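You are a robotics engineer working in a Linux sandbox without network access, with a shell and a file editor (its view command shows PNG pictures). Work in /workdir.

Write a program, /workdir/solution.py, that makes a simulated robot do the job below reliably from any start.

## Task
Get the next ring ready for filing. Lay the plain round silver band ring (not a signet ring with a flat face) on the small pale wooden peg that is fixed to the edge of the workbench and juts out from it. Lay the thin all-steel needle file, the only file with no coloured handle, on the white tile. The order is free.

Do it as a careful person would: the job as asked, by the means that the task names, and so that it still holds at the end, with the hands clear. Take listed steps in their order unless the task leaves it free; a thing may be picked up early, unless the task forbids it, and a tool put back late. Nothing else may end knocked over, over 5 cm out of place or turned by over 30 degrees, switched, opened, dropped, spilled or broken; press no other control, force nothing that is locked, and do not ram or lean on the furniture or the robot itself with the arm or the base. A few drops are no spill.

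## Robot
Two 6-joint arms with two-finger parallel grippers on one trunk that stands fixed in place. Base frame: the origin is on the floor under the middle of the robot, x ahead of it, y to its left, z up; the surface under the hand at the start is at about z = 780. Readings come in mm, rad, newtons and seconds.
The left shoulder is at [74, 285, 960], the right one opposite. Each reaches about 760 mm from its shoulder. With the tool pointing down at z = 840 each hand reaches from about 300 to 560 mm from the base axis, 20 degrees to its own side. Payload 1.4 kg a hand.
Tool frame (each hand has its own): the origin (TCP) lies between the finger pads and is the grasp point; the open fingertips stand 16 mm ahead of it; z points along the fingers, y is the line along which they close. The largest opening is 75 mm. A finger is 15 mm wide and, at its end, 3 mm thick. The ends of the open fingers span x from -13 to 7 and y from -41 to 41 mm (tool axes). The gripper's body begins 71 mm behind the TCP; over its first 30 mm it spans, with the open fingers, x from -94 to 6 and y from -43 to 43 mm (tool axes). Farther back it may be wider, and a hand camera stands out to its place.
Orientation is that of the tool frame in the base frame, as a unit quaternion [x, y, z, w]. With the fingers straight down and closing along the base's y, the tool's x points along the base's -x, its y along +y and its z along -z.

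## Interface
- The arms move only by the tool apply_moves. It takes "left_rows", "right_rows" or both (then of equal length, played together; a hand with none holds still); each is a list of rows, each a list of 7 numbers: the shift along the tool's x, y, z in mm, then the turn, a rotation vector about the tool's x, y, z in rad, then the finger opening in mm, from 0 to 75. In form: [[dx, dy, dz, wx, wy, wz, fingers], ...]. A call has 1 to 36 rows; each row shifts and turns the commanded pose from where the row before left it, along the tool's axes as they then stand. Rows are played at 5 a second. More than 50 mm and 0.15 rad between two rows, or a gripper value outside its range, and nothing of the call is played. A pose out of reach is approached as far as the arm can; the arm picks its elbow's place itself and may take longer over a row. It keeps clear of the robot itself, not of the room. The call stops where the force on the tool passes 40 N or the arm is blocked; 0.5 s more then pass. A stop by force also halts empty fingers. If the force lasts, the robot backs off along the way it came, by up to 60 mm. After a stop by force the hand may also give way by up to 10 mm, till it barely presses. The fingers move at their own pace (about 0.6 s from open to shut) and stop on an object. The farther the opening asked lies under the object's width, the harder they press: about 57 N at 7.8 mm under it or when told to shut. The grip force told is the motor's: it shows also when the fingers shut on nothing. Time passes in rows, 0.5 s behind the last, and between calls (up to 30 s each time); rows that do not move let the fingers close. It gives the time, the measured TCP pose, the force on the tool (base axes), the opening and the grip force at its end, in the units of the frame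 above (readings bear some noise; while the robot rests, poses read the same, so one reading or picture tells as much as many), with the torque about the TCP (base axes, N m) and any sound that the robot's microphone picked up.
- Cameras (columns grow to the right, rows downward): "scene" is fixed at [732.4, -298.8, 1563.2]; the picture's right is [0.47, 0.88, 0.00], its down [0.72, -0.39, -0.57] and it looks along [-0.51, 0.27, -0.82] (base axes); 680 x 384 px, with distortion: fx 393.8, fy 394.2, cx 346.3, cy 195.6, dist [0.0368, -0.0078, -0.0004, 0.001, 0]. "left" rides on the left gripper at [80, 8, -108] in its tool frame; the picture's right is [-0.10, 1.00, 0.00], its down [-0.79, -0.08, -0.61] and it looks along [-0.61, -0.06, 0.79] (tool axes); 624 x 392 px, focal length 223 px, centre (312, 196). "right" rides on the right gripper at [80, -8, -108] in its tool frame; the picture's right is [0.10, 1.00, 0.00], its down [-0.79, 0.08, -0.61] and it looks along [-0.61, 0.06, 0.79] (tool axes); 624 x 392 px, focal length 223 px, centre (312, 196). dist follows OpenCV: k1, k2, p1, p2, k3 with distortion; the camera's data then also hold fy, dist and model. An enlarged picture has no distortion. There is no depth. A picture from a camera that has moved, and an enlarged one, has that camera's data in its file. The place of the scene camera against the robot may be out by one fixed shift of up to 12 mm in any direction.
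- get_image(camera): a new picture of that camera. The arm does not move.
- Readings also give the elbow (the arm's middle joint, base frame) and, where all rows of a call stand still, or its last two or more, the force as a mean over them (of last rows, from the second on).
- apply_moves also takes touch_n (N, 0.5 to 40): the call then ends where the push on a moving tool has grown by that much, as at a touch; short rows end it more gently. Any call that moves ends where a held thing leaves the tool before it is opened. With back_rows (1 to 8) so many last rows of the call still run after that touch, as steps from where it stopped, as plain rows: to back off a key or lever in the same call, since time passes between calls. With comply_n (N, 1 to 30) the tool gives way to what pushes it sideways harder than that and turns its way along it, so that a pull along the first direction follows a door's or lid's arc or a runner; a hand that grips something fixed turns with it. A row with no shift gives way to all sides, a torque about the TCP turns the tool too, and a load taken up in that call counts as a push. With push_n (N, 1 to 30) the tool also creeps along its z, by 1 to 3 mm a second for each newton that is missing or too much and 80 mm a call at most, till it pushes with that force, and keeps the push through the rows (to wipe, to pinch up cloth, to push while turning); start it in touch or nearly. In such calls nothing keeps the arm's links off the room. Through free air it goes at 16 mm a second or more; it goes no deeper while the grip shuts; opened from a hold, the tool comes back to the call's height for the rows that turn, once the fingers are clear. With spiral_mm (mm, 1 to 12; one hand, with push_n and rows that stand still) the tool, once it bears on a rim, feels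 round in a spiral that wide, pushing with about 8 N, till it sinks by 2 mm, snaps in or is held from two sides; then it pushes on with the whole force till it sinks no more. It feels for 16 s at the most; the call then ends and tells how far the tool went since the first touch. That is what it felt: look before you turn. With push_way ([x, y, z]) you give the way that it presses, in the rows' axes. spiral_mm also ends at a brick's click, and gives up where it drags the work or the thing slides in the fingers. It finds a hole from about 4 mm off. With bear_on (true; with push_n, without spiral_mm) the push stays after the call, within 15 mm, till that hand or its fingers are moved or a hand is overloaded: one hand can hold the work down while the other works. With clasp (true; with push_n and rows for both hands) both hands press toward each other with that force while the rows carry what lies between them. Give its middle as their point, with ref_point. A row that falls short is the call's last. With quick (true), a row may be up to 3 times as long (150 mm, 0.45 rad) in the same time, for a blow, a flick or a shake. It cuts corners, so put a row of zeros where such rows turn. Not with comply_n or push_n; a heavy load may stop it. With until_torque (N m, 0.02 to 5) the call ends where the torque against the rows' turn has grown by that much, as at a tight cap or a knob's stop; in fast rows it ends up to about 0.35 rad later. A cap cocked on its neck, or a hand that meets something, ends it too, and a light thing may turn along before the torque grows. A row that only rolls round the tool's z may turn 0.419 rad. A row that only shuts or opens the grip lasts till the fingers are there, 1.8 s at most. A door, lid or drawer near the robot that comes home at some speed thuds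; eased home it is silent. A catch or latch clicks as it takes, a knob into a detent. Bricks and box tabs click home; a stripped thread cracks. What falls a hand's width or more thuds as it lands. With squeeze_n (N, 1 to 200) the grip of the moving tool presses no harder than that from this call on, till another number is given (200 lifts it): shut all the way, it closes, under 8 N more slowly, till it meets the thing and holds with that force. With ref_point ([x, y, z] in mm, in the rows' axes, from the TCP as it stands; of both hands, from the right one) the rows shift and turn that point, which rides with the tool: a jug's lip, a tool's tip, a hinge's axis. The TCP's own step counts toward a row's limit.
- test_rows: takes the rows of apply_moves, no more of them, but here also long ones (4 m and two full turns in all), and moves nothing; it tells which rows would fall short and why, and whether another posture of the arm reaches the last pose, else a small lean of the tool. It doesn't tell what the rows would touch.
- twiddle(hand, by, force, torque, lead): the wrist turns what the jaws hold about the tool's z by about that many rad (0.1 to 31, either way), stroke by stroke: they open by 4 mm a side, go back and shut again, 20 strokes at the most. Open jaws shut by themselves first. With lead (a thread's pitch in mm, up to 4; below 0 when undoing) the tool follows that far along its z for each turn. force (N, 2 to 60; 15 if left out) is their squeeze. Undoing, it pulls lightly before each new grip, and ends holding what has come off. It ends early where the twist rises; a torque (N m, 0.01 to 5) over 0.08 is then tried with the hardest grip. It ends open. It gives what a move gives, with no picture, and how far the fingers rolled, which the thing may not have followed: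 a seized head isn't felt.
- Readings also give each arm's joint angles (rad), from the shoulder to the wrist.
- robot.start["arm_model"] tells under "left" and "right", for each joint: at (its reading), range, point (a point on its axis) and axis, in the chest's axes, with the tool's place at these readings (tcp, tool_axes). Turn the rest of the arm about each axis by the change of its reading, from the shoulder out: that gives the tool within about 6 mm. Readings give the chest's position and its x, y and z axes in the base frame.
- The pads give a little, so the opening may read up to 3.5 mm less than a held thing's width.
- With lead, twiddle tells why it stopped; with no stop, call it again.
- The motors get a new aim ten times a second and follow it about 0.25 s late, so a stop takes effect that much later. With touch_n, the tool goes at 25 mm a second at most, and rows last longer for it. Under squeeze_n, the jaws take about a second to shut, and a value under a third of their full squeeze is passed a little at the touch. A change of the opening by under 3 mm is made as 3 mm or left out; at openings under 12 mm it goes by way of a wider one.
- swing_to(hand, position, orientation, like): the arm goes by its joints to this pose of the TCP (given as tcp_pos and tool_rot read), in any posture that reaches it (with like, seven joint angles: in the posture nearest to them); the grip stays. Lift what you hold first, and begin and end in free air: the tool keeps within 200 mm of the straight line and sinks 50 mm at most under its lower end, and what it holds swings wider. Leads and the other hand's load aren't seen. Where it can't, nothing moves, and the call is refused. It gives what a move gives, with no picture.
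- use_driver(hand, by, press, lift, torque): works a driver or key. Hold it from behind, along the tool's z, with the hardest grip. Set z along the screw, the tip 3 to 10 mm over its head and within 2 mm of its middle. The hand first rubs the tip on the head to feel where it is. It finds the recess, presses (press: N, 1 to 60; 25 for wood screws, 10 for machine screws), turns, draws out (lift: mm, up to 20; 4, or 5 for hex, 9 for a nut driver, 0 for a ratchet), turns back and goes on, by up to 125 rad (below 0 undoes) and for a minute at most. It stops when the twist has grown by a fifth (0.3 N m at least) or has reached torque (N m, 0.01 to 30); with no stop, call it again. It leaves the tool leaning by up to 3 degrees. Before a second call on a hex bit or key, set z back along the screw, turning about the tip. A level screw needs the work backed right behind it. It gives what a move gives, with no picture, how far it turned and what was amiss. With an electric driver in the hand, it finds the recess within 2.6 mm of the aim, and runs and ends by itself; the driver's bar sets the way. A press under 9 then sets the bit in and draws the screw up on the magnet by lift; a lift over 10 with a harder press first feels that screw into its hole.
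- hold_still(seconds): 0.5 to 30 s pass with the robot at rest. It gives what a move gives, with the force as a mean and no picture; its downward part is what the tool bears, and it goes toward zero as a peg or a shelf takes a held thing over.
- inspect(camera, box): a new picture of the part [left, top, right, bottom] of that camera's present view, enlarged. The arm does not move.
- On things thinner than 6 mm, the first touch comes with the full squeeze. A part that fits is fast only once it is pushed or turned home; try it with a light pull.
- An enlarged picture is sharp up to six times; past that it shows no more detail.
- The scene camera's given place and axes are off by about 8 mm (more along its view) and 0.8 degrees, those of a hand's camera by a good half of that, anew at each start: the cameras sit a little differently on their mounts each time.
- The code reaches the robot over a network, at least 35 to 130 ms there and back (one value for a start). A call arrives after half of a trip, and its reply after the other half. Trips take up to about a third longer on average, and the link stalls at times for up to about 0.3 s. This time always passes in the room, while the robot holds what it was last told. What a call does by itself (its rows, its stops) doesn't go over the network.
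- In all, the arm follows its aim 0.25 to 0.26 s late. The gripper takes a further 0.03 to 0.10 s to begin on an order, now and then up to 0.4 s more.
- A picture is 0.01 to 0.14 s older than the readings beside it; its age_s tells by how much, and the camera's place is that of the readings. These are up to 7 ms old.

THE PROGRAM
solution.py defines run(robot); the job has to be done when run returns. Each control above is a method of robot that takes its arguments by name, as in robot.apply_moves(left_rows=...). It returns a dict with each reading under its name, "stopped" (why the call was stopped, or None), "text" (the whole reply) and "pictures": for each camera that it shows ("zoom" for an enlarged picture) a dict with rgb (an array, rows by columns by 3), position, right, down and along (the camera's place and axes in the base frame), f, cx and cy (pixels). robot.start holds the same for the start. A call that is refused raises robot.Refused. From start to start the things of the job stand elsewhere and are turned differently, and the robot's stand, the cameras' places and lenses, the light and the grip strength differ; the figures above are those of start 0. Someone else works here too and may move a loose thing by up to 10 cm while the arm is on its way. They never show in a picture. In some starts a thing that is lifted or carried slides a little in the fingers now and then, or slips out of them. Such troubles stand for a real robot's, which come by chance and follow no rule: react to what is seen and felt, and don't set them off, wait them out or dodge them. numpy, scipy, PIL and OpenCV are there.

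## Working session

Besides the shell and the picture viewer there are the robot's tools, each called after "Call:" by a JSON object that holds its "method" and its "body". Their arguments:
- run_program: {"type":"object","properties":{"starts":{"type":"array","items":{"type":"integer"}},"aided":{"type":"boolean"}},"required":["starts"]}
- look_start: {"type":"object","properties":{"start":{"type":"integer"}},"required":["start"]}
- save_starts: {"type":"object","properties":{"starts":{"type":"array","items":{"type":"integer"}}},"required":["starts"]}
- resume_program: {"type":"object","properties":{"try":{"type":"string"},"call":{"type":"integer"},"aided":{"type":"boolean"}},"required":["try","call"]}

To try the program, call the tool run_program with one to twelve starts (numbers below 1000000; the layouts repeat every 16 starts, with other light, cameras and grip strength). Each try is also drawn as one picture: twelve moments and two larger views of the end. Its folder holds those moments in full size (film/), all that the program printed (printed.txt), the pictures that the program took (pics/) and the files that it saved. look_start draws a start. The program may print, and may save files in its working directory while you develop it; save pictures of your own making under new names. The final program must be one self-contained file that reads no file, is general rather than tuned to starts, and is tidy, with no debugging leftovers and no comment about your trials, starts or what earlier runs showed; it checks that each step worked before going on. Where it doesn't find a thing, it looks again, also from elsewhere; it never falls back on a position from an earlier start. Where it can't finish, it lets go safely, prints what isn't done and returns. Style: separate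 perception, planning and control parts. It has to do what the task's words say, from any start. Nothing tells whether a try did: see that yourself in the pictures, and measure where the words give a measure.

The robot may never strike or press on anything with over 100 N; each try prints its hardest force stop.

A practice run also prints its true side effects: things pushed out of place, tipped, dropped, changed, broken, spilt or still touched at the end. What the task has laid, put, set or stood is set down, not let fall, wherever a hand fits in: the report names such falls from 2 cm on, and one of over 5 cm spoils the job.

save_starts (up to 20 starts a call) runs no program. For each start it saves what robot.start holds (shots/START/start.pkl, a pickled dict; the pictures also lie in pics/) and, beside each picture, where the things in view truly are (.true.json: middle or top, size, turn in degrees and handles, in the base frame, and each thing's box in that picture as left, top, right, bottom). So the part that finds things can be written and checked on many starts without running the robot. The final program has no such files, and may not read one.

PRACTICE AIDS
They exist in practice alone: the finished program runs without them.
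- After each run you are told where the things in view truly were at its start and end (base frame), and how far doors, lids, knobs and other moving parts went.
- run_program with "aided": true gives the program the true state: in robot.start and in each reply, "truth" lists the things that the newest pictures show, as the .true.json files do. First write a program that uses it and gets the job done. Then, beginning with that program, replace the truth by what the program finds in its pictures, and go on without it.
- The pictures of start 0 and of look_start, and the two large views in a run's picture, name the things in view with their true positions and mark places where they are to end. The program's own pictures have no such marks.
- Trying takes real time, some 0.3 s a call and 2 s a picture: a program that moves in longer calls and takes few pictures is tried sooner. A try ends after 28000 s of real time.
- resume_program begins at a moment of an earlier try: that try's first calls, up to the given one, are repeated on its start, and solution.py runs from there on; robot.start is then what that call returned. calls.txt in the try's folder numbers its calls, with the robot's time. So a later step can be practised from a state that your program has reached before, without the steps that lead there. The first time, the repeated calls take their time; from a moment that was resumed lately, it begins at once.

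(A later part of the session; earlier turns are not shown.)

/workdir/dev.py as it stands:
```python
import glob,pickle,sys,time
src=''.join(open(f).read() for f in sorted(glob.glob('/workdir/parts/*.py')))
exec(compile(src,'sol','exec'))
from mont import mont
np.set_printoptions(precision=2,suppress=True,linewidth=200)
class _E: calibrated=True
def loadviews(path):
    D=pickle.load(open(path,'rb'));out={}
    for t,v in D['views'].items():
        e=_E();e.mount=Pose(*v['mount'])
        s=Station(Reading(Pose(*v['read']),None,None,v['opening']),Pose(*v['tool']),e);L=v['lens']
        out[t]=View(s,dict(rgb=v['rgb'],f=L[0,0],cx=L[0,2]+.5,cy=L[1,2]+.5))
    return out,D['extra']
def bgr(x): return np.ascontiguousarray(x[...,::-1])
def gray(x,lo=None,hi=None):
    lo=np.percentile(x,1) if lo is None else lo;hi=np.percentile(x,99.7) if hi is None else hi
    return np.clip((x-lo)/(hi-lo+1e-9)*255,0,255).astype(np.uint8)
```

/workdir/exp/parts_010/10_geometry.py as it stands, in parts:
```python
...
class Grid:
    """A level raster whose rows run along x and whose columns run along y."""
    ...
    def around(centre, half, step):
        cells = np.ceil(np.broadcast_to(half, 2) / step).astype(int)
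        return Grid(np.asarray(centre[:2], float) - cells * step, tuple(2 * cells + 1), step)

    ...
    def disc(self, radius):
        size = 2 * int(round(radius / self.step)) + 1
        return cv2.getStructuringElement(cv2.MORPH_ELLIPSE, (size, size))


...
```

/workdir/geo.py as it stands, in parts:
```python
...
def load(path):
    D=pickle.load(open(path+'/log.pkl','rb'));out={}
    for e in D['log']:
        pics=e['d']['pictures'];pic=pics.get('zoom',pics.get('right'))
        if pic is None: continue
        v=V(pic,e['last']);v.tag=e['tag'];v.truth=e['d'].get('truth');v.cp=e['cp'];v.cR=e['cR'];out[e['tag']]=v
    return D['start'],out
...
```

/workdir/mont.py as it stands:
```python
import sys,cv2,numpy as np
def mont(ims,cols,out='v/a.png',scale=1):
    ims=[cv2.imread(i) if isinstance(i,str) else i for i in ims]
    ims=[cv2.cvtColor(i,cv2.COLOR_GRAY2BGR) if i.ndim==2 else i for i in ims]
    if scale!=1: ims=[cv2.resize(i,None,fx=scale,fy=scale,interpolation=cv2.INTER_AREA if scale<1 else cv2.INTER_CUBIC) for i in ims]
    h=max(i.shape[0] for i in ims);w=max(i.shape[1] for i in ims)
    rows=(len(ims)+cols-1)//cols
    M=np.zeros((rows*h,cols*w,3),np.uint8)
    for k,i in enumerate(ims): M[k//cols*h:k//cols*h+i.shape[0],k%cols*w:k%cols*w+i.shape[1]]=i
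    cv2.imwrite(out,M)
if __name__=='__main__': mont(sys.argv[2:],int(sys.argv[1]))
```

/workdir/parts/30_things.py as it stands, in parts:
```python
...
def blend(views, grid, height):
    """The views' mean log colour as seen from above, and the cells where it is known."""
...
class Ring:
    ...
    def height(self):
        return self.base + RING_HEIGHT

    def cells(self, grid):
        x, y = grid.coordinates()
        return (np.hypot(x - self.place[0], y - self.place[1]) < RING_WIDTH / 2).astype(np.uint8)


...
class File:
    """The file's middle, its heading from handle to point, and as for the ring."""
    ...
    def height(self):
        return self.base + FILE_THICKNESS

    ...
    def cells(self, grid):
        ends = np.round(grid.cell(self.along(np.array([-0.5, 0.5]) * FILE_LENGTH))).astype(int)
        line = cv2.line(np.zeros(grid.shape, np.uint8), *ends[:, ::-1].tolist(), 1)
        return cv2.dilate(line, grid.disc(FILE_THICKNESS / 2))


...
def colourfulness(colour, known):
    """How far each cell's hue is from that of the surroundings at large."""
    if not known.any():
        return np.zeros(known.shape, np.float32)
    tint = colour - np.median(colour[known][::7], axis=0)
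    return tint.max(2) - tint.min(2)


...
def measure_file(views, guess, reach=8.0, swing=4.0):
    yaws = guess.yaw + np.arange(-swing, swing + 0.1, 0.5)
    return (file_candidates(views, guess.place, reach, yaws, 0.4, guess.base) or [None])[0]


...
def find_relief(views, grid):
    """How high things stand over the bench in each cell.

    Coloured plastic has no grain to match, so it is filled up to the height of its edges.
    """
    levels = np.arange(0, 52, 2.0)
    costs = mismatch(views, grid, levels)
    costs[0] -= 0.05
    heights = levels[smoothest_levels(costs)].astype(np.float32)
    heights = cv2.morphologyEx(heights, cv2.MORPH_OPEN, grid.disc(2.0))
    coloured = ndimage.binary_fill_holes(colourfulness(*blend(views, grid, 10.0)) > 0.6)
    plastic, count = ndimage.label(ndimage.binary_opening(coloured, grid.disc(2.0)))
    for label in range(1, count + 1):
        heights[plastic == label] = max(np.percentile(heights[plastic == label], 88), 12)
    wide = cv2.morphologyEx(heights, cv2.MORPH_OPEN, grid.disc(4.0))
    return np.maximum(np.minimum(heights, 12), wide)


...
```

View /workdir/v/a.png

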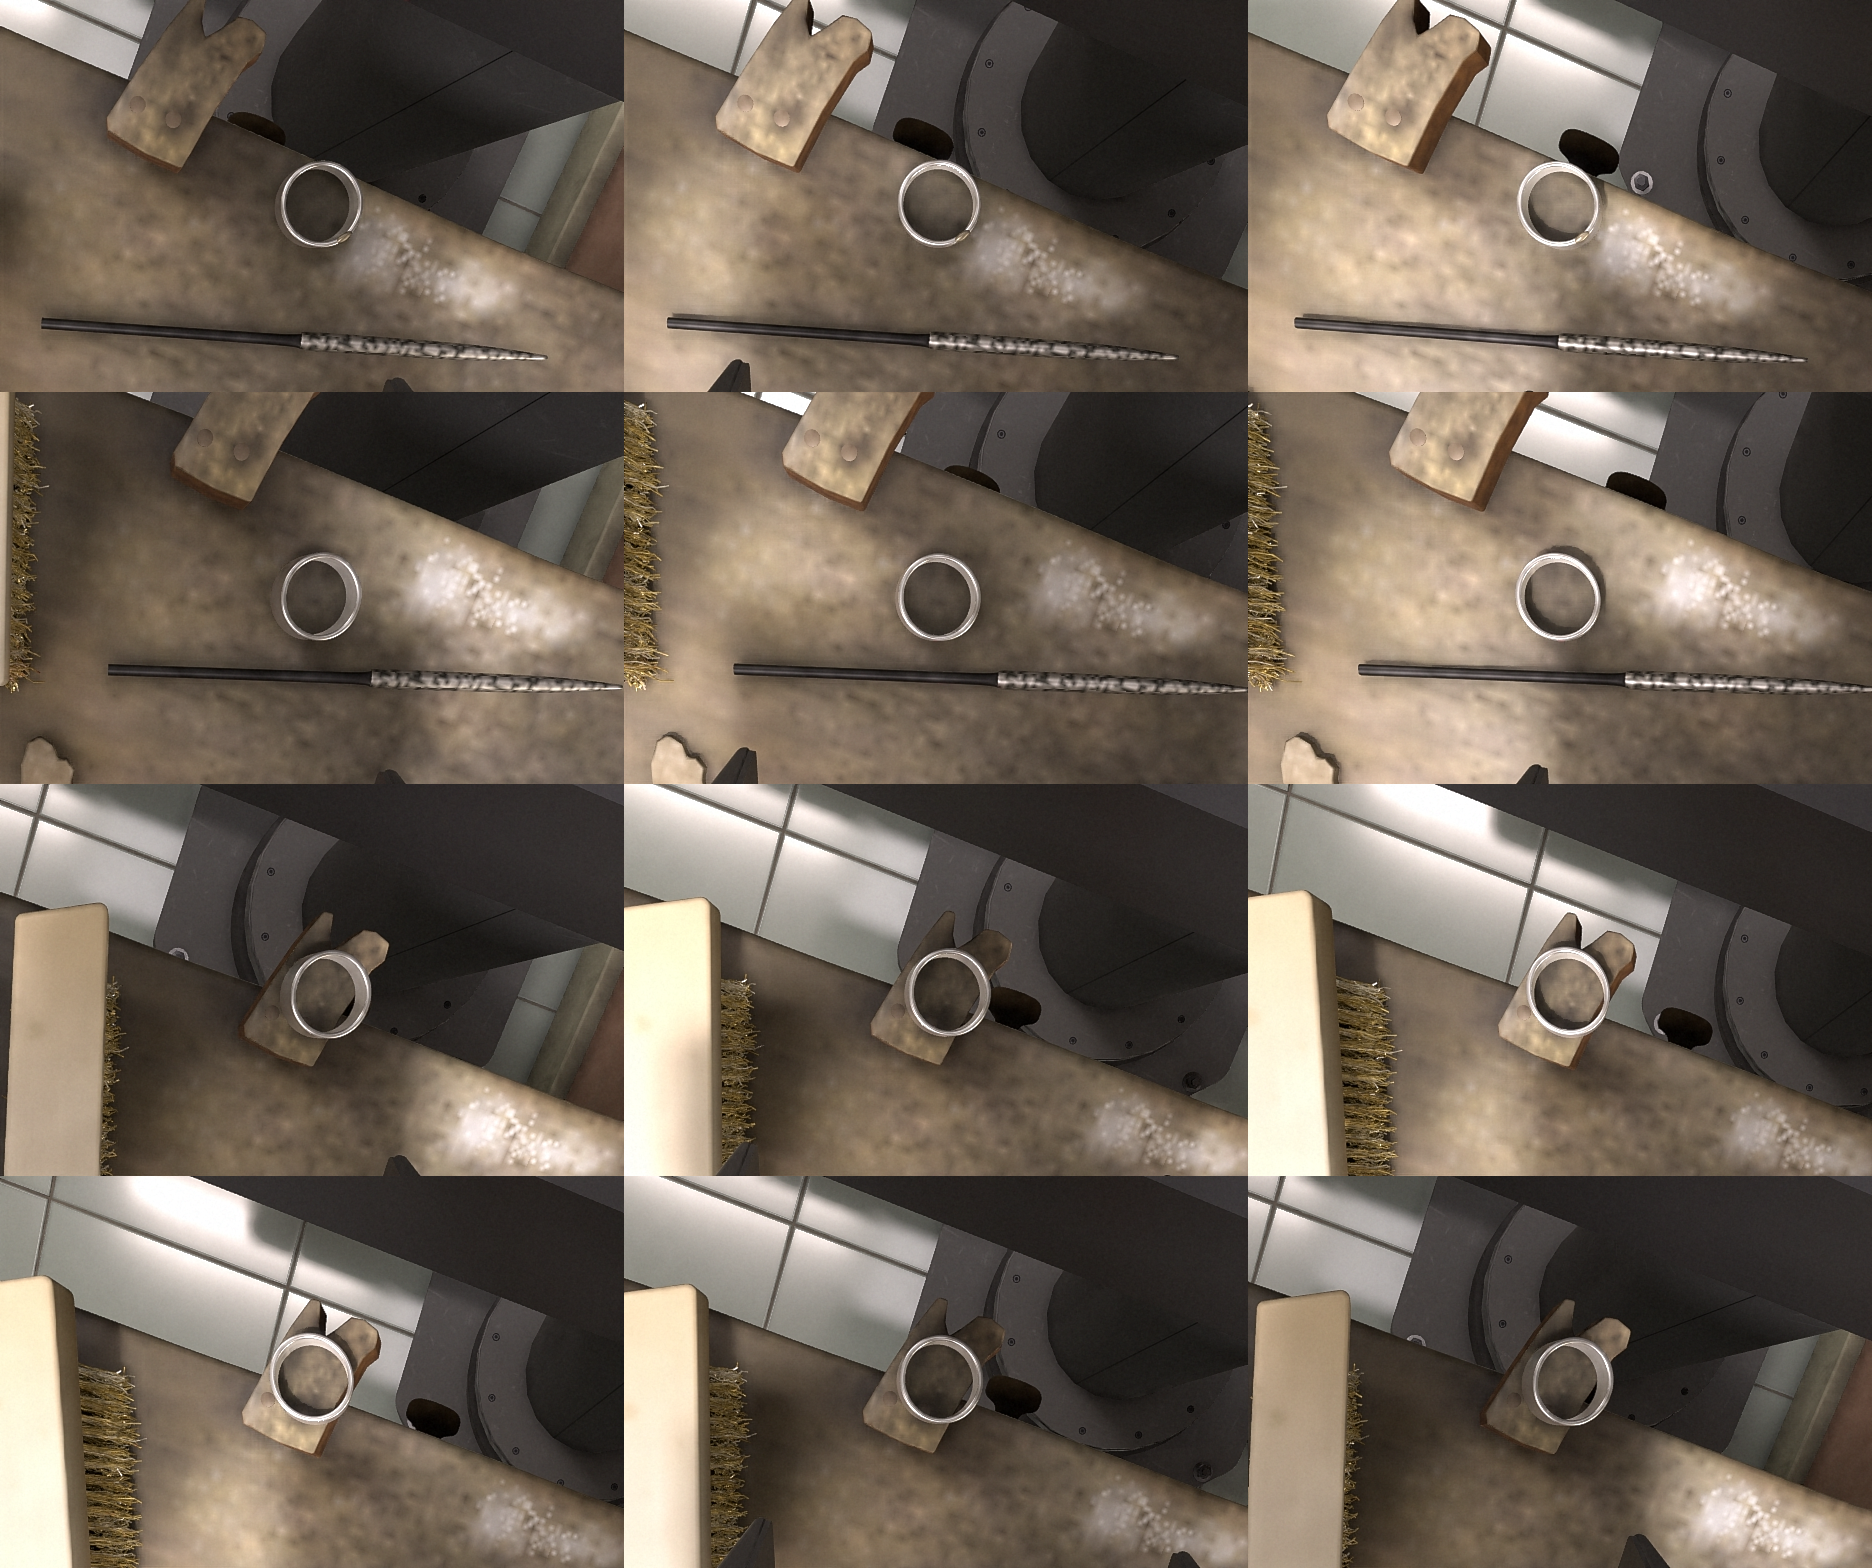

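```bash
cd /workdir; cat runs/012_start15/log.txt | cut -c1-260 | sed -n '20,80p'
```

```text
[116 c90 v37] sight ring Ring(place=([ 263.1, -138.4]), base=0.0, score=0.345) [-1.  0.]
[119 c91 v37] settled 0 [-0.3 -0.3  0.6]
[121 c92 v37] grip 20.4 [ 0.1 -0.5  0.6]
[121 c93 v37] carry [([ 266.9, -137.2,  817.2]), ([ 266.9, -137.2,  817.2]), ([ 245.2, -153.4,  817.2]), ([ 223.4, -169.5,  817.2]), ([ 202.4, -169.5,  817.2])]
[125 c97 v39] sight ring Ring(place=([ 200.2, -175.7]), base=(18.814), score=0.256) [ 0.  -0.8]
[139 c106 v39] touch 0.977 [ 0.9 -0.2 -1. ] 20.4
[152 c119 v45] measured Ring(place=([ 198.4, -170.5]), base=(11.5), score=0.362)
[152 c119 v45] ring Ring(place=([ 198.4, -170.5]), base=(11.5), score=0.362)
[162 c129 v51] measured File(place=([ 244.1, -116.7]), yaw=(104.0), base=0.0, score=0.432)
[162 c129 v51] file File(place=([ 244.1, -116.7]), yaw=(104.0), base=0.0, score=0.432)
[162 c131 v51] holds [((104.0), 22, 20, (0.0)), (10, 22, 18, (3.2))]
[169 c134 v53] sight file File(place=([ 244.1, -116.7]), yaw=(103.5), base=0.0, score=0.334) [0. 0.]
[178 c141 v55] sight file File(place=([ 244.1, -116.7]), yaw=(104.0), base=0.0, score=0.346) [0. 0.]
[190 c148 v55] touch -0.017 [ 1.  -1.1  0. ]
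[192 c149 v55] grip 1.9 [ 0.7 -1.5 -0. ]
[201 c154 v55] !! chaos drop file [ 303.  -122.7  842.1]
[201 c154 v55] trouble dropped 0.0
[215 c166 v61] measured File(place=([ 335. , -216.9]), yaw=(94.0), base=0.0, score=0.0)
[215 c166 v61] measured File(place=([ 335. , -216.9]), yaw=(94.0), base=4.0, score=0.0)
[215 c166 v61] file None
[215 c166 v61] file guesses [(([ 312.4, -114.9]), (67.0), 0.29), (([ 296.5, -246.8]), (6.5), 0.16), (([378.1,  99.3]), (87.0), 0.14), (([ 338.2, -175.8]), (-1.5), 0.0)]
[232 c176 v67] measured File(place=([ 312.1, -114.7]), yaw=(66.5), base=0.0, score=0.333)
[232 c176 v67] file File(place=([ 312.1, -114.7]), yaw=(66.5), base=0.0, score=0.333)
[232 c178 v67] holds [((66.5), 30, 14, (7.9)), (10, 30, 18, (3.2))]
[238 c181 v69] sight file File(place=([ 314.8, -108.5]), yaw=(66.0), base=0.0, score=0.324) [2.8 6.2]
[245 c186 v71] sight file File(place=([ 314.4, -109.2]), yaw=(67.5), base=0.0, score=0.365) [2.3 5.5]
[254 c191 v71] touch 10.008 [-10.7  -9.1 -10. ]
[256 c192 v71] grip 0.0 [-16.2 -10.3 -10. ]
[256 c192 v71] trouble the fingers didn't close on it 0.0
[272 c205 v77] measured File(place=([ 310.5, -116.2]), yaw=(66.5), base=0.0, score=0.276)
[272 c205 v77] file File(place=([ 310.5, -116.2]), yaw=(66.5), base=0.0, score=0.276)
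[272 c209 v77] holds [((66.5), 30, 14, (42.6)), (10, 30, 18, (3.2))]
[279 c212 v79] sight file File(place=([ 312.1, -110.4]), yaw=(67.0), base=0.0, score=0.194) [1.6 5.8]
[283 c215 v81] sight file File(place=([ 313.5, -109.7]), yaw=(66.0), base=0.0, score=0.246) [2.9 6.6]
[300 c226 v81] touch 0.210 [-0.7 -0.  -0.2]
[302 c227 v81] grip 3.7 [-0.2 -1.6 -0.3]
[302 c228 v81] carry [([ 311.9, -111.7,  842.3]), ([ 311.9, -111.7,  842.3]), ([ 446.9, -102.7,  842.3]), ([581.8, -93.7, 842.3]), ([581.8, -93.7, 842.3])]
[310 c231 v82] tile seen (([580.4, -93.4]), 6111.499) 4.1
[320 c236 v82] touch 1.162 [-1.1 -0.5 -1.2] 4.1
[322 c237 v82] eased [ 0.9  0.9 -1.6]
[334 c250 v88] tile [581.1 -92.9] 6406.499
[334 c250 v88] measured File(place=([576.5, -95.9]), yaw=(11.0), base=6.0, score=0.386)
[334 c250 v88] file File(place=([576.5, -95.9]), yaw=(11.0), base=6.0, score=0.386)
[346 c260 v94] measured Ring(place=([ 198.1, -170.5]), base=(11.5), score=0.366)
[346 c260 v94] ring Ring(place=([ 198.1, -170.5]), base=(11.5), score=0.366)
[350 c261 v94] cpu 71.090
```

```bash
cd /workdir; python3 -c "
from dev import *
V,E=loadviews('runs/012_start15/views.pkl')
mont([bgr(V[k].rgb) for k in (62,64,66,68,70,69,72,74,76)],3)
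"
```

```text
(no output)
```

View /workdir/v/a.png

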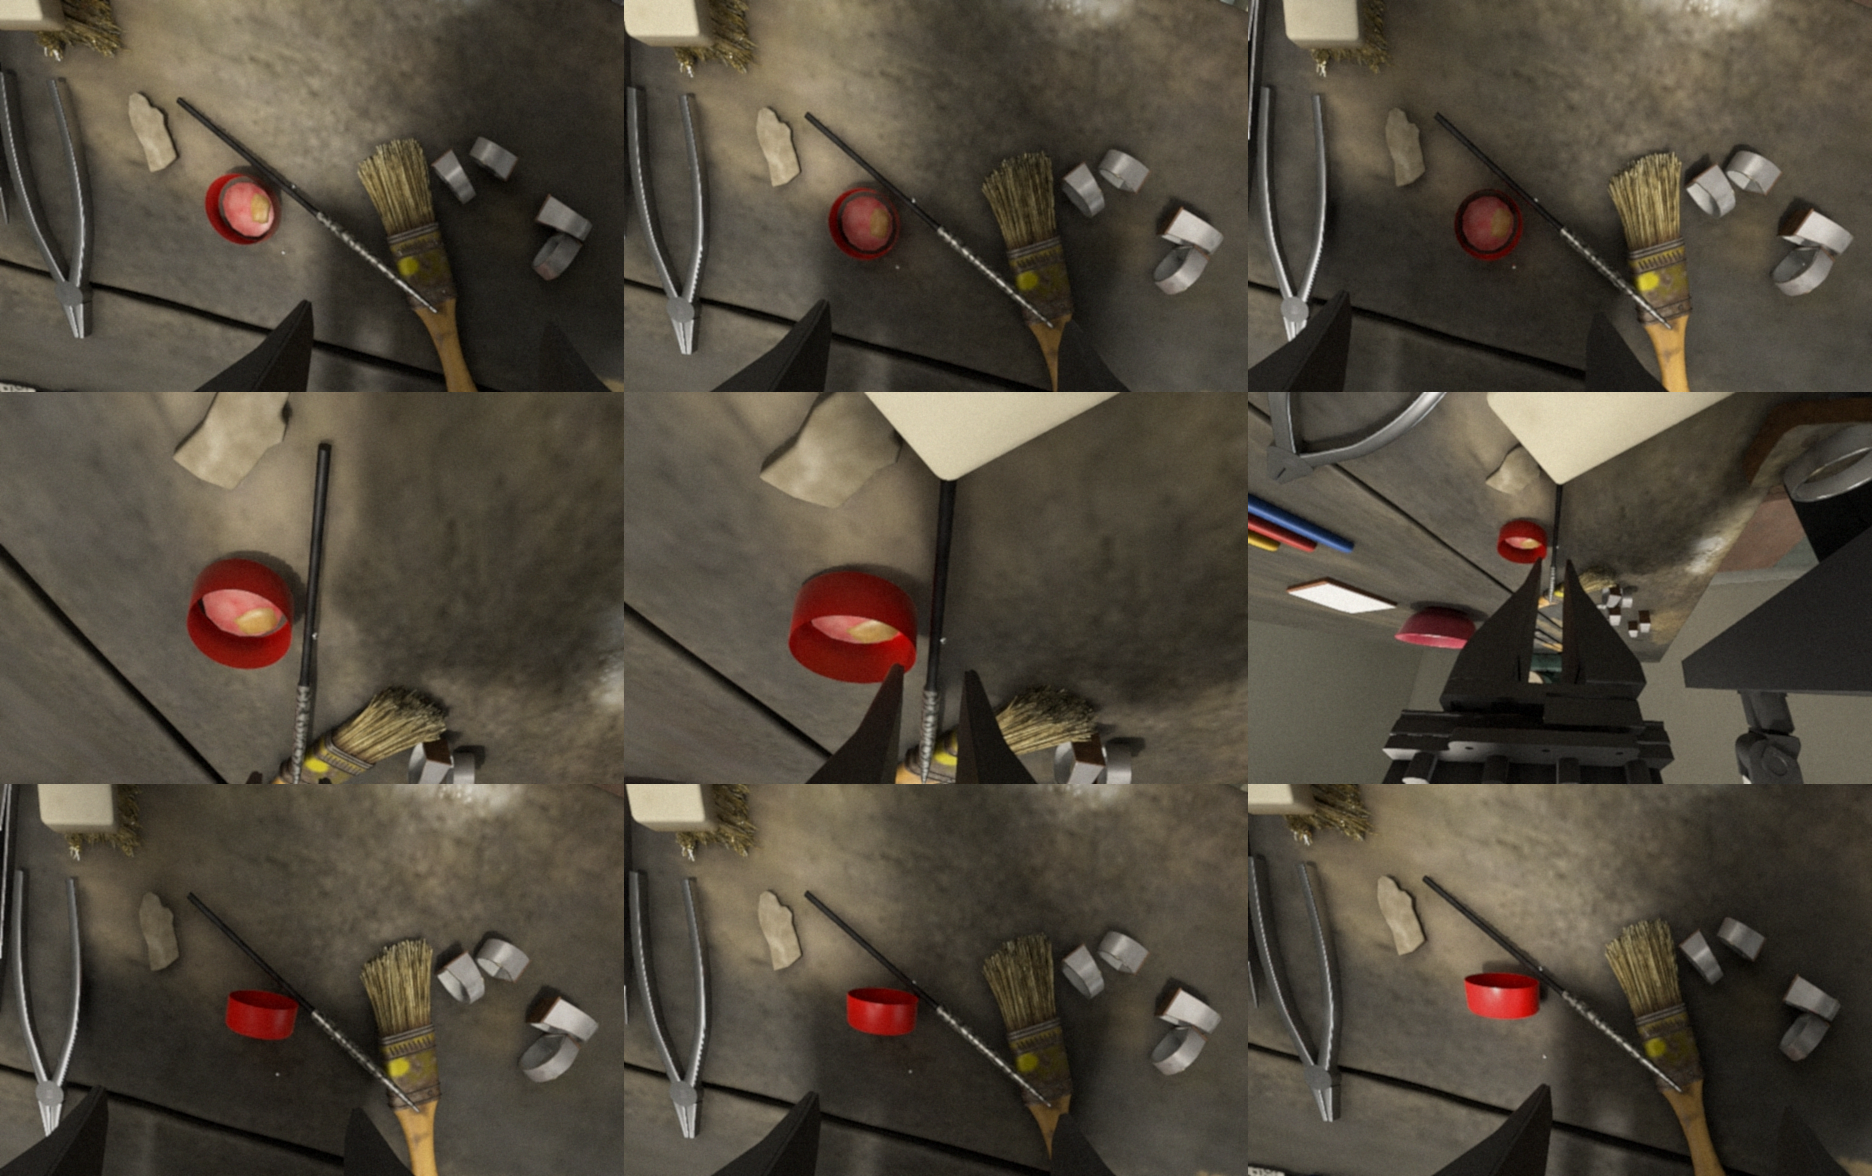

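```bash
cd /workdir; python3 -c "
import pickle,numpy as np
np.set_printoptions(precision=1,suppress=True,linewidth=200)
D=pickle.load(open('runs/012_start15/calls.pkl','rb'))
for i,(n,kw,d) in enumerate(D['calls']):
    if 180<=i<=196 and n=='apply_moves':
        r=np.array(kw['right_rows']);print(i,len(r),r[:,:3].sum(0),r[-1,6],np.array(d['right_tcp_pos']),np.array(d['right_force']),np.array(d['right_ft_torque'])*10,d['right_grip_width'],d['stopped'])
"
cat > t34.py <<'E'
from dev import *
V,E=loadviews('runs/012_start15/views.pkl')
close=[V[k] for k in (62,64,66)]
patch=Grid.around((312,-115),70,1.0)
h=find_relief(close,patch)
col,kn=blend(close,Grid.around((312,-115),70,0.25),10.)
f=File(np.array([312.1,-114.7]),66.5,0)
hh=cv2.applyColorMap(gray(h,0,30),cv2.COLORMAP_JET);hh[cv2.dilate(f.cells(patch),patch.disc(7))>0]//=2
mont([cv2.resize(hh,None,fx=4,fy=4,interpolation=0),bgr(gray(col))],2)
for b in (0,2,4,6,8,12): print(measure_file(close,File(f.place,f.yaw,b),15,10))
E
python3 t34.py; sed -n 1,243p parts/10_geometry.py
```

```text
181 10 [17.3 -0.  35.8] 14.0 [ 304.7 -140.9  804.8] [1.1 0.2 1.2] [-0.2  0.6  0.2] 14.1 None
182 4 [ 0.2  1.6 -0.6] 14.0 [ 303.1 -141.   804.1] [ 3.6 -0.7  0.4] [-0.3  0.5  0.4] 14.1 None
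183 4 [-0.6  0.5 -0.9] 14.0 [ 303.  -140.9  804.1] [ 2.8  1.1 -0.9] [-0.7  0.2 -0.3] 14.1 None
186 5 [ 2.8 -0.6  7.1] 14.0 [ 307.1 -137.4  803. ] [ 0.6 -1.6  3.8] [-0.2  0.5  0.3] 14.1 None
187 5 [5.4 1.2 3.4] 14.0 [ 308.2 -136.8  802.3] [-3.  -3.   9.1] [-1.  -1.1  0.1] 14.1 None
188 5 [5.4 1.1 4.1] 14.0 [ 312.3 -133.9  801.8] [-2.6 -1.2 12.7] [-0.7 -1.6 -0.4] 14.1 None
189 5 [7.7 2.5 3.2] 14.0 [ 314.2 -132.3  801.2] [-4.1 -2.4 16.1] [-0.5 -2.3  0.3] 14.1 None
190 5 [8.8 3.  2.9] 14.0 [ 315.5 -132.1  800.9] [-3.7 -2.6 19.5] [-0.3 -2.6 -0.2] 14.1 None
191 6 [0. 0. 0.] 0.0 [ 321.2 -131.   800.6] [-1.9 -2.2 16.6] [ 0.9 -2.3  0.1] 0.0 None
192 6 [0. 0. 0.] 20.0 [ 316.1 -126.9  800.5] [-3.5 -1.9 15.3] [ 0.3 -2.  -0.1] 20.0 None
193 8 [ -9.7   2.2 -22.9] 20.0 [ 289.4 -148.1  798. ] [ 1.7  0.3 -1.7] [ 0.6 -0.7  0.4] 20.0 None
195 4 [  0.3  -1.  -75.1] 20.0 [ 275.  -182.7  863.5] [-0.4  0.2 -3.5] [-0.3 -0.7 -0.8] 20.0 None
196 15 [-75.  -17.7  -7. ] 75.0 [ 349.8 -147.3  878.1] [-4.1 -1.6 -0.1] [ 0.6 -0.2  0.1] 75.1 None
File(place=array([ 312.1, -114.7]), yaw=np.float64(66.5), base=0, score=0.33384886384010315)
File(place=array([ 311.73, -114.55]), yaw=np.float64(68.0), base=2, score=0.2847767770290375)
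File(place=array([ 311.73, -114.55]), yaw=np.float64(67.5), base=4, score=0.2864895761013031)
File(place=array([ 311.88, -114.18]), yaw=np.float64(67.5), base=6, score=0.24091015756130219)
File(place=array([ 311.8 , -113.29]), yaw=np.float64(68.5), base=8, score=0.19296376407146454)
File(place=array([ 311.21, -116.09]), yaw=np.float64(71.5), base=12, score=0.1519031673669815)
"""Lay the band ring on the bench pin and the all-steel needle file on the white tile.

The arm's readings are some degrees off, so the program calibrates itself: it registers every
hand picture on the bench's grain, fits an error model of the arm to these registrations, and
finds its own fingers in the pictures. All places below are in that corrected frame, in mm,
with the bench top at BENCH_Z.

Parts: geometry, perception, planning, control, the job.
"""
import contextlib
import itertools
from dataclasses import dataclass

import cv2
import numpy as np
from scipy import ndimage
from scipy.spatial.transform import Rotation

SIDE, OTHER_SIDE = "right", "left"
BENCH_Z = 780.0
WIDE_OPEN = 75.0


# ======================================================================================
# Geometry
# ======================================================================================

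def turn(vector):
    return Rotation.from_rotvec(vector).as_matrix()


def turn_vector(matrix):
    return Rotation.from_matrix(matrix).as_rotvec()


def cross_matrix(v):
    m = np.zeros(v.shape[:-1] + (3, 3))
    m[..., 0, 1], m[..., 0, 2], m[..., 1, 2] = -v[..., 2], v[..., 1], -v[..., 0]
    return m - np.swapaxes(m, -1, -2)


def heading(degrees):
    return np.array([np.cos(np.radians(degrees)), np.sin(np.radians(degrees)), 0.0])


def above_bench(xy, height):
    return np.array([xy[0], xy[1], BENCH_Z + height])


def attitude(yaw, pitch=0.0, roll=0.0):
    """Tool axes; all zero is fingers down, and a positive pitch points them toward the yaw."""
    lean = Rotation.from_euler("ZYX", [yaw, -pitch, roll], degrees=True)
    return lean.as_matrix() @ np.diag([-1.0, 1.0, -1.0])


class Pose:
    def __init__(self, axes, origin):
        self.axes = np.asarray(axes, float)
        self.origin = np.asarray(origin, float)

    def __matmul__(self, other):
        return Pose(self.axes @ other.axes, self.apply(other.origin))

    def apply(self, points):
        return np.asarray(points, float) @ self.axes.T + self.origin

    def inverse(self):
        return Pose(self.axes.T, -self.axes.T @ self.origin)

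    def plus(self, step):
        """Shifted by step[:3] and turned about its own origin by step[3:], in the outer axes."""
        return Pose(turn(step[3:]) @ self.axes, self.origin + step[:3])

    def minus(self, other):
        return np.r_[self.origin - other.origin, turn_vector(self.axes @ other.axes.T)]

    def raised(self, height):
        return Pose(self.axes, self.origin + [0.0, 0.0, height])

    def toward(self, other, share):
        return self.plus(share * other.minus(self))


ORIGIN = Pose(np.eye(3), np.zeros(3))


def pose_with(axes, tool_point, place):
    """The tool pose with these axes that brings a point of the tool to a place."""
    return Pose(axes, np.asarray(place, float) - axes @ np.asarray(tool_point, float))


@dataclass
class Grid:
    """A level raster whose rows run along x and whose columns run along y."""
    corner: np.ndarray
    shape: tuple
    step: float

    @staticmethod
    def around(centre, half, step):
        cells = np.ceil(np.broadcast_to(half, 2) / step).astype(int)
        return Grid(np.asarray(centre[:2], float) - cells * step, tuple(2 * cells + 1), step)

    def place(self, cells):
        return self.corner + np.asarray(cells, float) * self.step

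    def cell(self, places):
        return (np.asarray(places, float)[..., :2] - self.corner) / self.step

    def coordinates(self):
        x, y = (np.float32(start + self.step * np.arange(count))
                for start, count in zip(self.corner, self.shape))
        return x[:, None], y[None, :]

    def sample(self, raster, places, order=1, outside=0.0):
        cells = np.moveaxis(self.cell(places), -1, 0)
        return ndimage.map_coordinates(raster, cells, order=order, cval=outside)

    def blur(self, raster, sigma):
        return cv2.GaussianBlur(raster, (0, 0), sigma / self.step)

    def disc(self, radius):
        size = 2 * int(round(radius / self.step)) + 1
        return cv2.getStructuringElement(cv2.MORPH_ELLIPSE, (size, size))


class Linkage:
    """The arm's nominal kinematics."""

    def __init__(self, start):
        model = start["arm_model"][SIDE]
        chest = Pose(np.transpose(start["chest axes"]), start["chest position"])
        self.moving = [j for j, axis in enumerate(model["axis"]) if any(axis)]
        self.rest = np.array(model["at"])[self.moving]
        self.limits = np.array(model["range"])[self.moving]
        axes = np.array(model["axis"])[self.moving] @ chest.axes.T
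        self.axes = axes / np.linalg.norm(axes, axis=1, keepdims=True)
        self.points = chest.apply(np.array(model["point"])[self.moving])
        tool_axes = Rotation.from_matrix(np.transpose(model["tool_axes"])).as_matrix()
        self.tool = chest @ Pose(tool_axes, model["tcp"])

    def chain(self, joints):
        """The joints' axes, a point on each, and the tool's pose."""
        link, axes, points = ORIGIN, [], []
        turns = turn(self.axes * (joints - self.rest)[:, None])
        for axis, point, joint_turn in zip(self.axes, self.points, turns):
            axes.append(link.axes @ axis)
            points.append(link.apply(point))
            link = link @ Pose(joint_turn, point - joint_turn @ point)
        return np.array(axes), np.array(points), link @ self.tool

    @staticmethod
    def jacobian(axes, points, place):
        return np.vstack([np.cross(axes, place - points).T, axes.T])

    def solve(self, pose, joints, margin=0.04):
        """Joint angles near the given ones that reach the pose, or None."""
        weight = np.r_[1, 1, 1, 200, 200, 200]
        for _ in range(40):
            axes, points, tool = self.chain(joints)
            miss = pose.minus(tool) * weight
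            if np.abs(miss).max() < 0.1:
                return joints
            jacobian = self.jacobian(axes, points, tool.origin) * weight[:, None]
            step = np.linalg.solve(jacobian.T @ jacobian + 4 * np.eye(6), jacobian.T @ miss)
            step *= min(1.0, 0.4 / np.abs(step).max())
            moved = np.clip(joints + step, self.limits[:, 0] + margin, self.limits[:, 1] - margin)
            if np.abs(moved - joints).max() < 1e-5:
                break
            joints = moved
        return None


@dataclass
class Reading:
    """What the motors tell; travel is the way each joint last moved."""
    pose: Pose
    joints: np.ndarray
    travel: np.ndarray
    opening: float


class ArmErrors:
    """Where the tool truly is for a reading: base, joint zeros, tool mount, sag and play."""

    MEAN = np.r_[0, 0, 0, 0, -0.015, 0,
                 np.zeros(12),
                 0, 0.0008, 0.0008, 0.01, 0.011, 0,
                 -0.0025, -0.0006, 0, 0, -0.0008, -0.0006]
    SPREAD = np.r_[20, 20, 12, 0.005, 0.006, 0.004,
                   0.008, 0.01, 0.01, 0.04, 0.04, 0.04,
                   1.0, 1.0, 1.0, 0.004, 0.004, 0.004,
                   1e-5, 0.0005, 0.0005, 0.003, 0.004, 1e-5,
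                   0.0008, 0.0005, 0.0005, 0.0005, 0.0005, 0.0005]
    LINK_WEIGHTS = np.array([13.7, 9.8, 4.4, 3.9, 6.9])

    def __init__(self, linkage):
        self.linkage = linkage
        self.values = self.MEAN.copy()

    def _gravity_torques(self, axes, points, tool):
        centres = np.vstack([(points[1:4] + points[2:5]) / 2, points[5],
                             tool.apply([-35, 0, -100])])
        torques = np.zeros(6)
        for link, (weight, centre) in enumerate(zip(self.LINK_WEIGHTS, centres), start=1):
            moments = np.cross(centre - points, [0, 0, -weight / 1000])
            torques[:link + 1] += (axes * moments).sum(1)[:link + 1]
        return torques

    def _correction(self, joints, travel):
        """The poses that go before and behind a read pose, and the parts of their Jacobian."""
        base, zeros, mount, sag, play = self.values.reshape(5, 6)
        axes, points, tool = self.linkage.chain(joints)
        torques = self._gravity_torques(axes, points, tool)
        bent = self.linkage.chain(joints + zeros + sag * torques + play * travel)[2]
        foot = Pose(np.eye(3), points[0])
        before = foot.plus(base) @ foot.inverse() @ bent @ tool.inverse()
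        return before, ORIGIN.plus(mount), (axes, points, torques)

    def true_pose(self, reading):
        before, behind, _ = self._correction(reading.joints, reading.travel)
        return before @ reading.pose @ behind

    def jacobian(self, reading):
        axes, points, torques = self._correction(reading.joints, reading.travel)[2]
        by_joint = self.linkage.jacobian(axes, points, reading.pose.origin)
        by_base = np.eye(6)
        by_base[:3, 3:] = -cross_matrix(reading.pose.origin - points[0])
        by_mount = np.kron(np.eye(2), reading.pose.axes)
        return np.hstack([by_base, by_joint, by_mount, by_joint * torques,
                          by_joint * reading.travel])

    def read_pose(self, true_pose, joints):
        """The read pose and joint angles at which the tool has a true pose, or None."""
        for _ in range(3):
            before, behind, _ = self._correction(joints, np.zeros(6))
            pose = before.inverse() @ true_pose @ behind.inverse()
            joints = self.linkage.solve(pose, joints)
            if joints is None:
                return None
        return pose, joints
```

View /workdir/v/a.png

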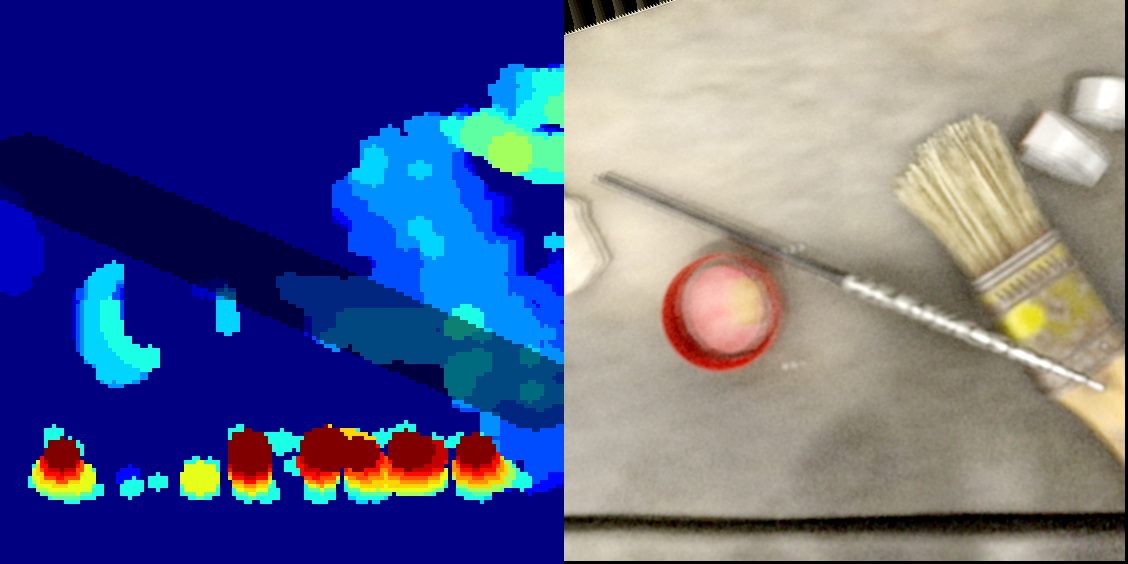

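```bash
cd /workdir; cat > t35.py <<'E'
from dev import *
ims=[]
for run,idx in [('012_start15',(62,64,66)),('012_start15',range(11)),('012_start19',range(11)),('011_start16',range(11)),('011_start17',range(11)),('011_start20',range(11))]:
    V,E=loadviews(f'runs/{run}/views.pkl')
    vs=[V[k] for k in idx]
    g=Grid.around((370,-150),(190,190),1.0)
    col,kn=blend(vs,g,10.)
    c=colourfulness(col,kn)*kn
    ims+= [bgr(gray(col)),cv2.applyColorMap(gray(c,0,1),cv2.COLORMAP_JET)]
mont(ims,4)
E
python3 t35.py
```

```text
(no output)
```

View /workdir/v/a.png

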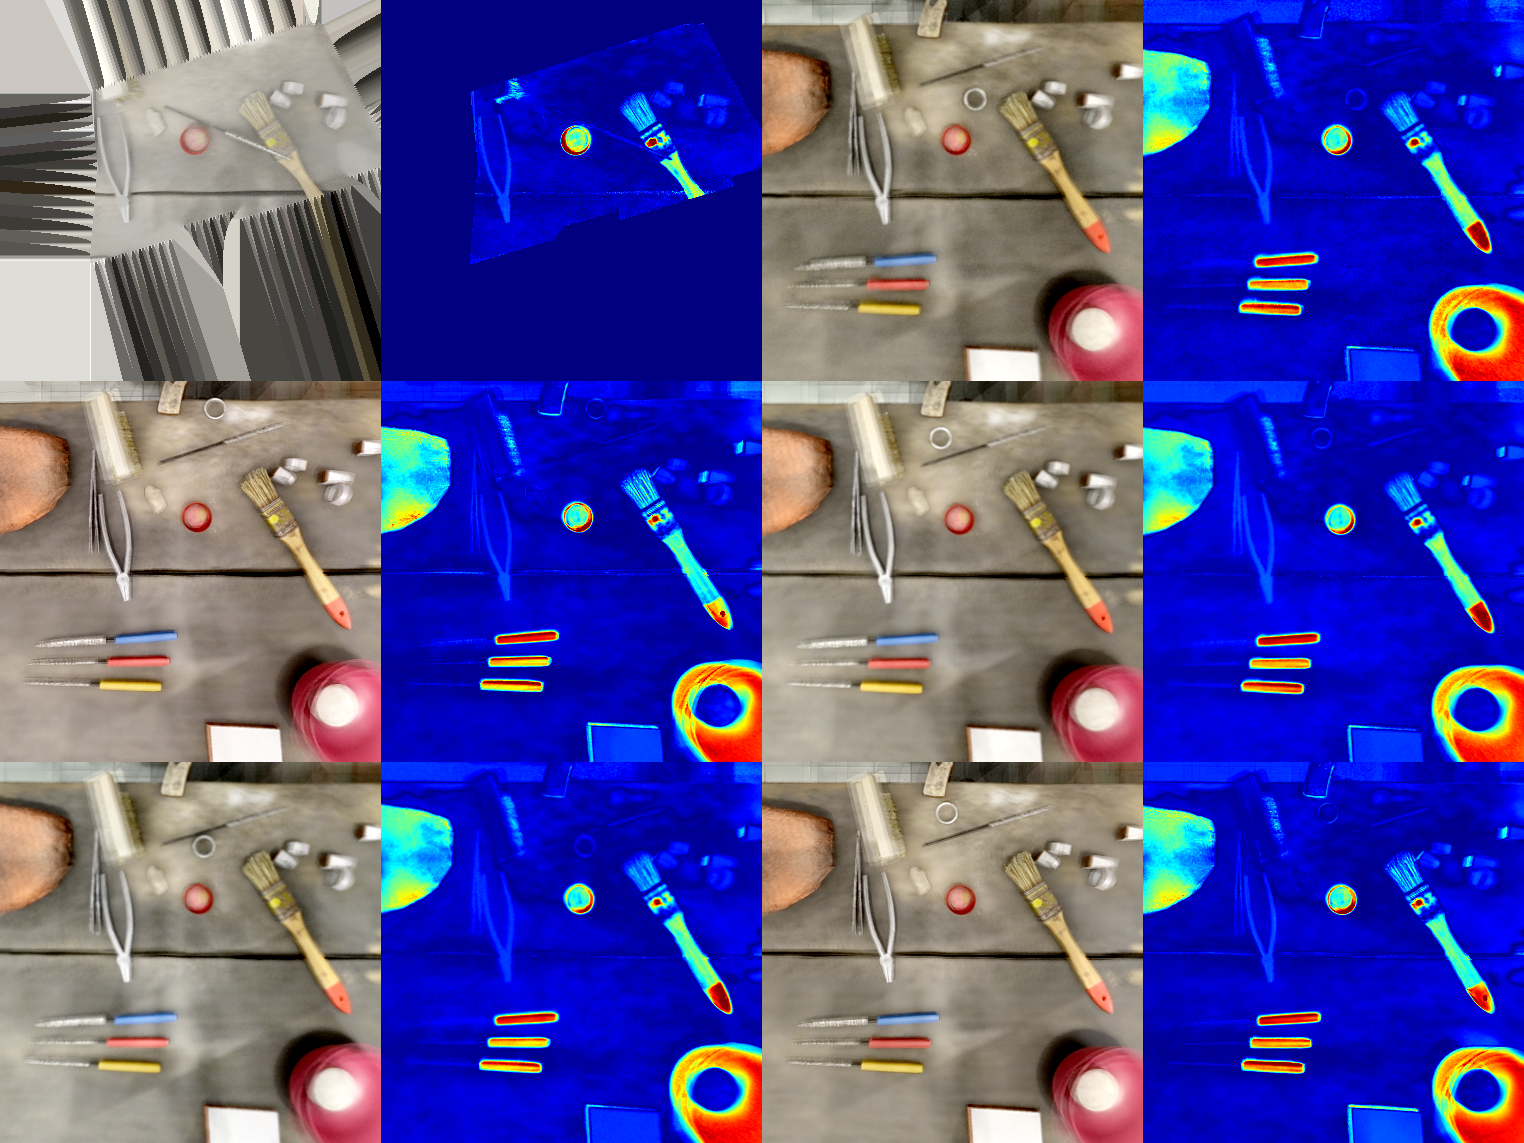

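```bash
cd /workdir; python3 - <<'E'
import re
p='parts/30_things.py';s=open(p).read()
old="""    coloured = ndimage.binary_fill_holes(colourfulness(*blend(views, grid, 10.0)) > 0.6)
"""
new="""    colour, known = blend(views, grid, 10.0)
    coloured = ndimage.binary_fill_holes(known & (colourfulness(colour, known) > 0.3))
"""
assert old in s;s=s.replace(old,new)
s=s.replace("Coloured plastic has no grain to match, so it is filled up to the height of its edges.","Coloured plastic has no grain to match, so what is coloured is filled up to its edges' height.")
open(p,'w').write(s)
E
cat > t36.py <<'E'
from dev import *
import glob
ims=[]
for run in sorted(glob.glob('runs/01[012]_*'))[::1]:
    V,E=loadviews(f'{run}/views.pkl')
    vs=[V[k] for k in range(11)]
    g=Grid.around((400,-150),(230,150),1.0)
    h=find_relief(vs,g)
    ims+= [cv2.applyColorMap(gray(h,0,40),cv2.COLORMAP_JET)]
V,E=loadviews('runs/012_start15/views.pkl')
ims+=[cv2.applyColorMap(gray(find_relief([V[k] for k in (62,64,66)],g),0,40),cv2.COLORMAP_JET)]
mont(ims,7,scale=0.85)
E
time python3 t36.py
```

```text
real	0m38.389s
user	0m44.777s
sys	0m2.787s
```

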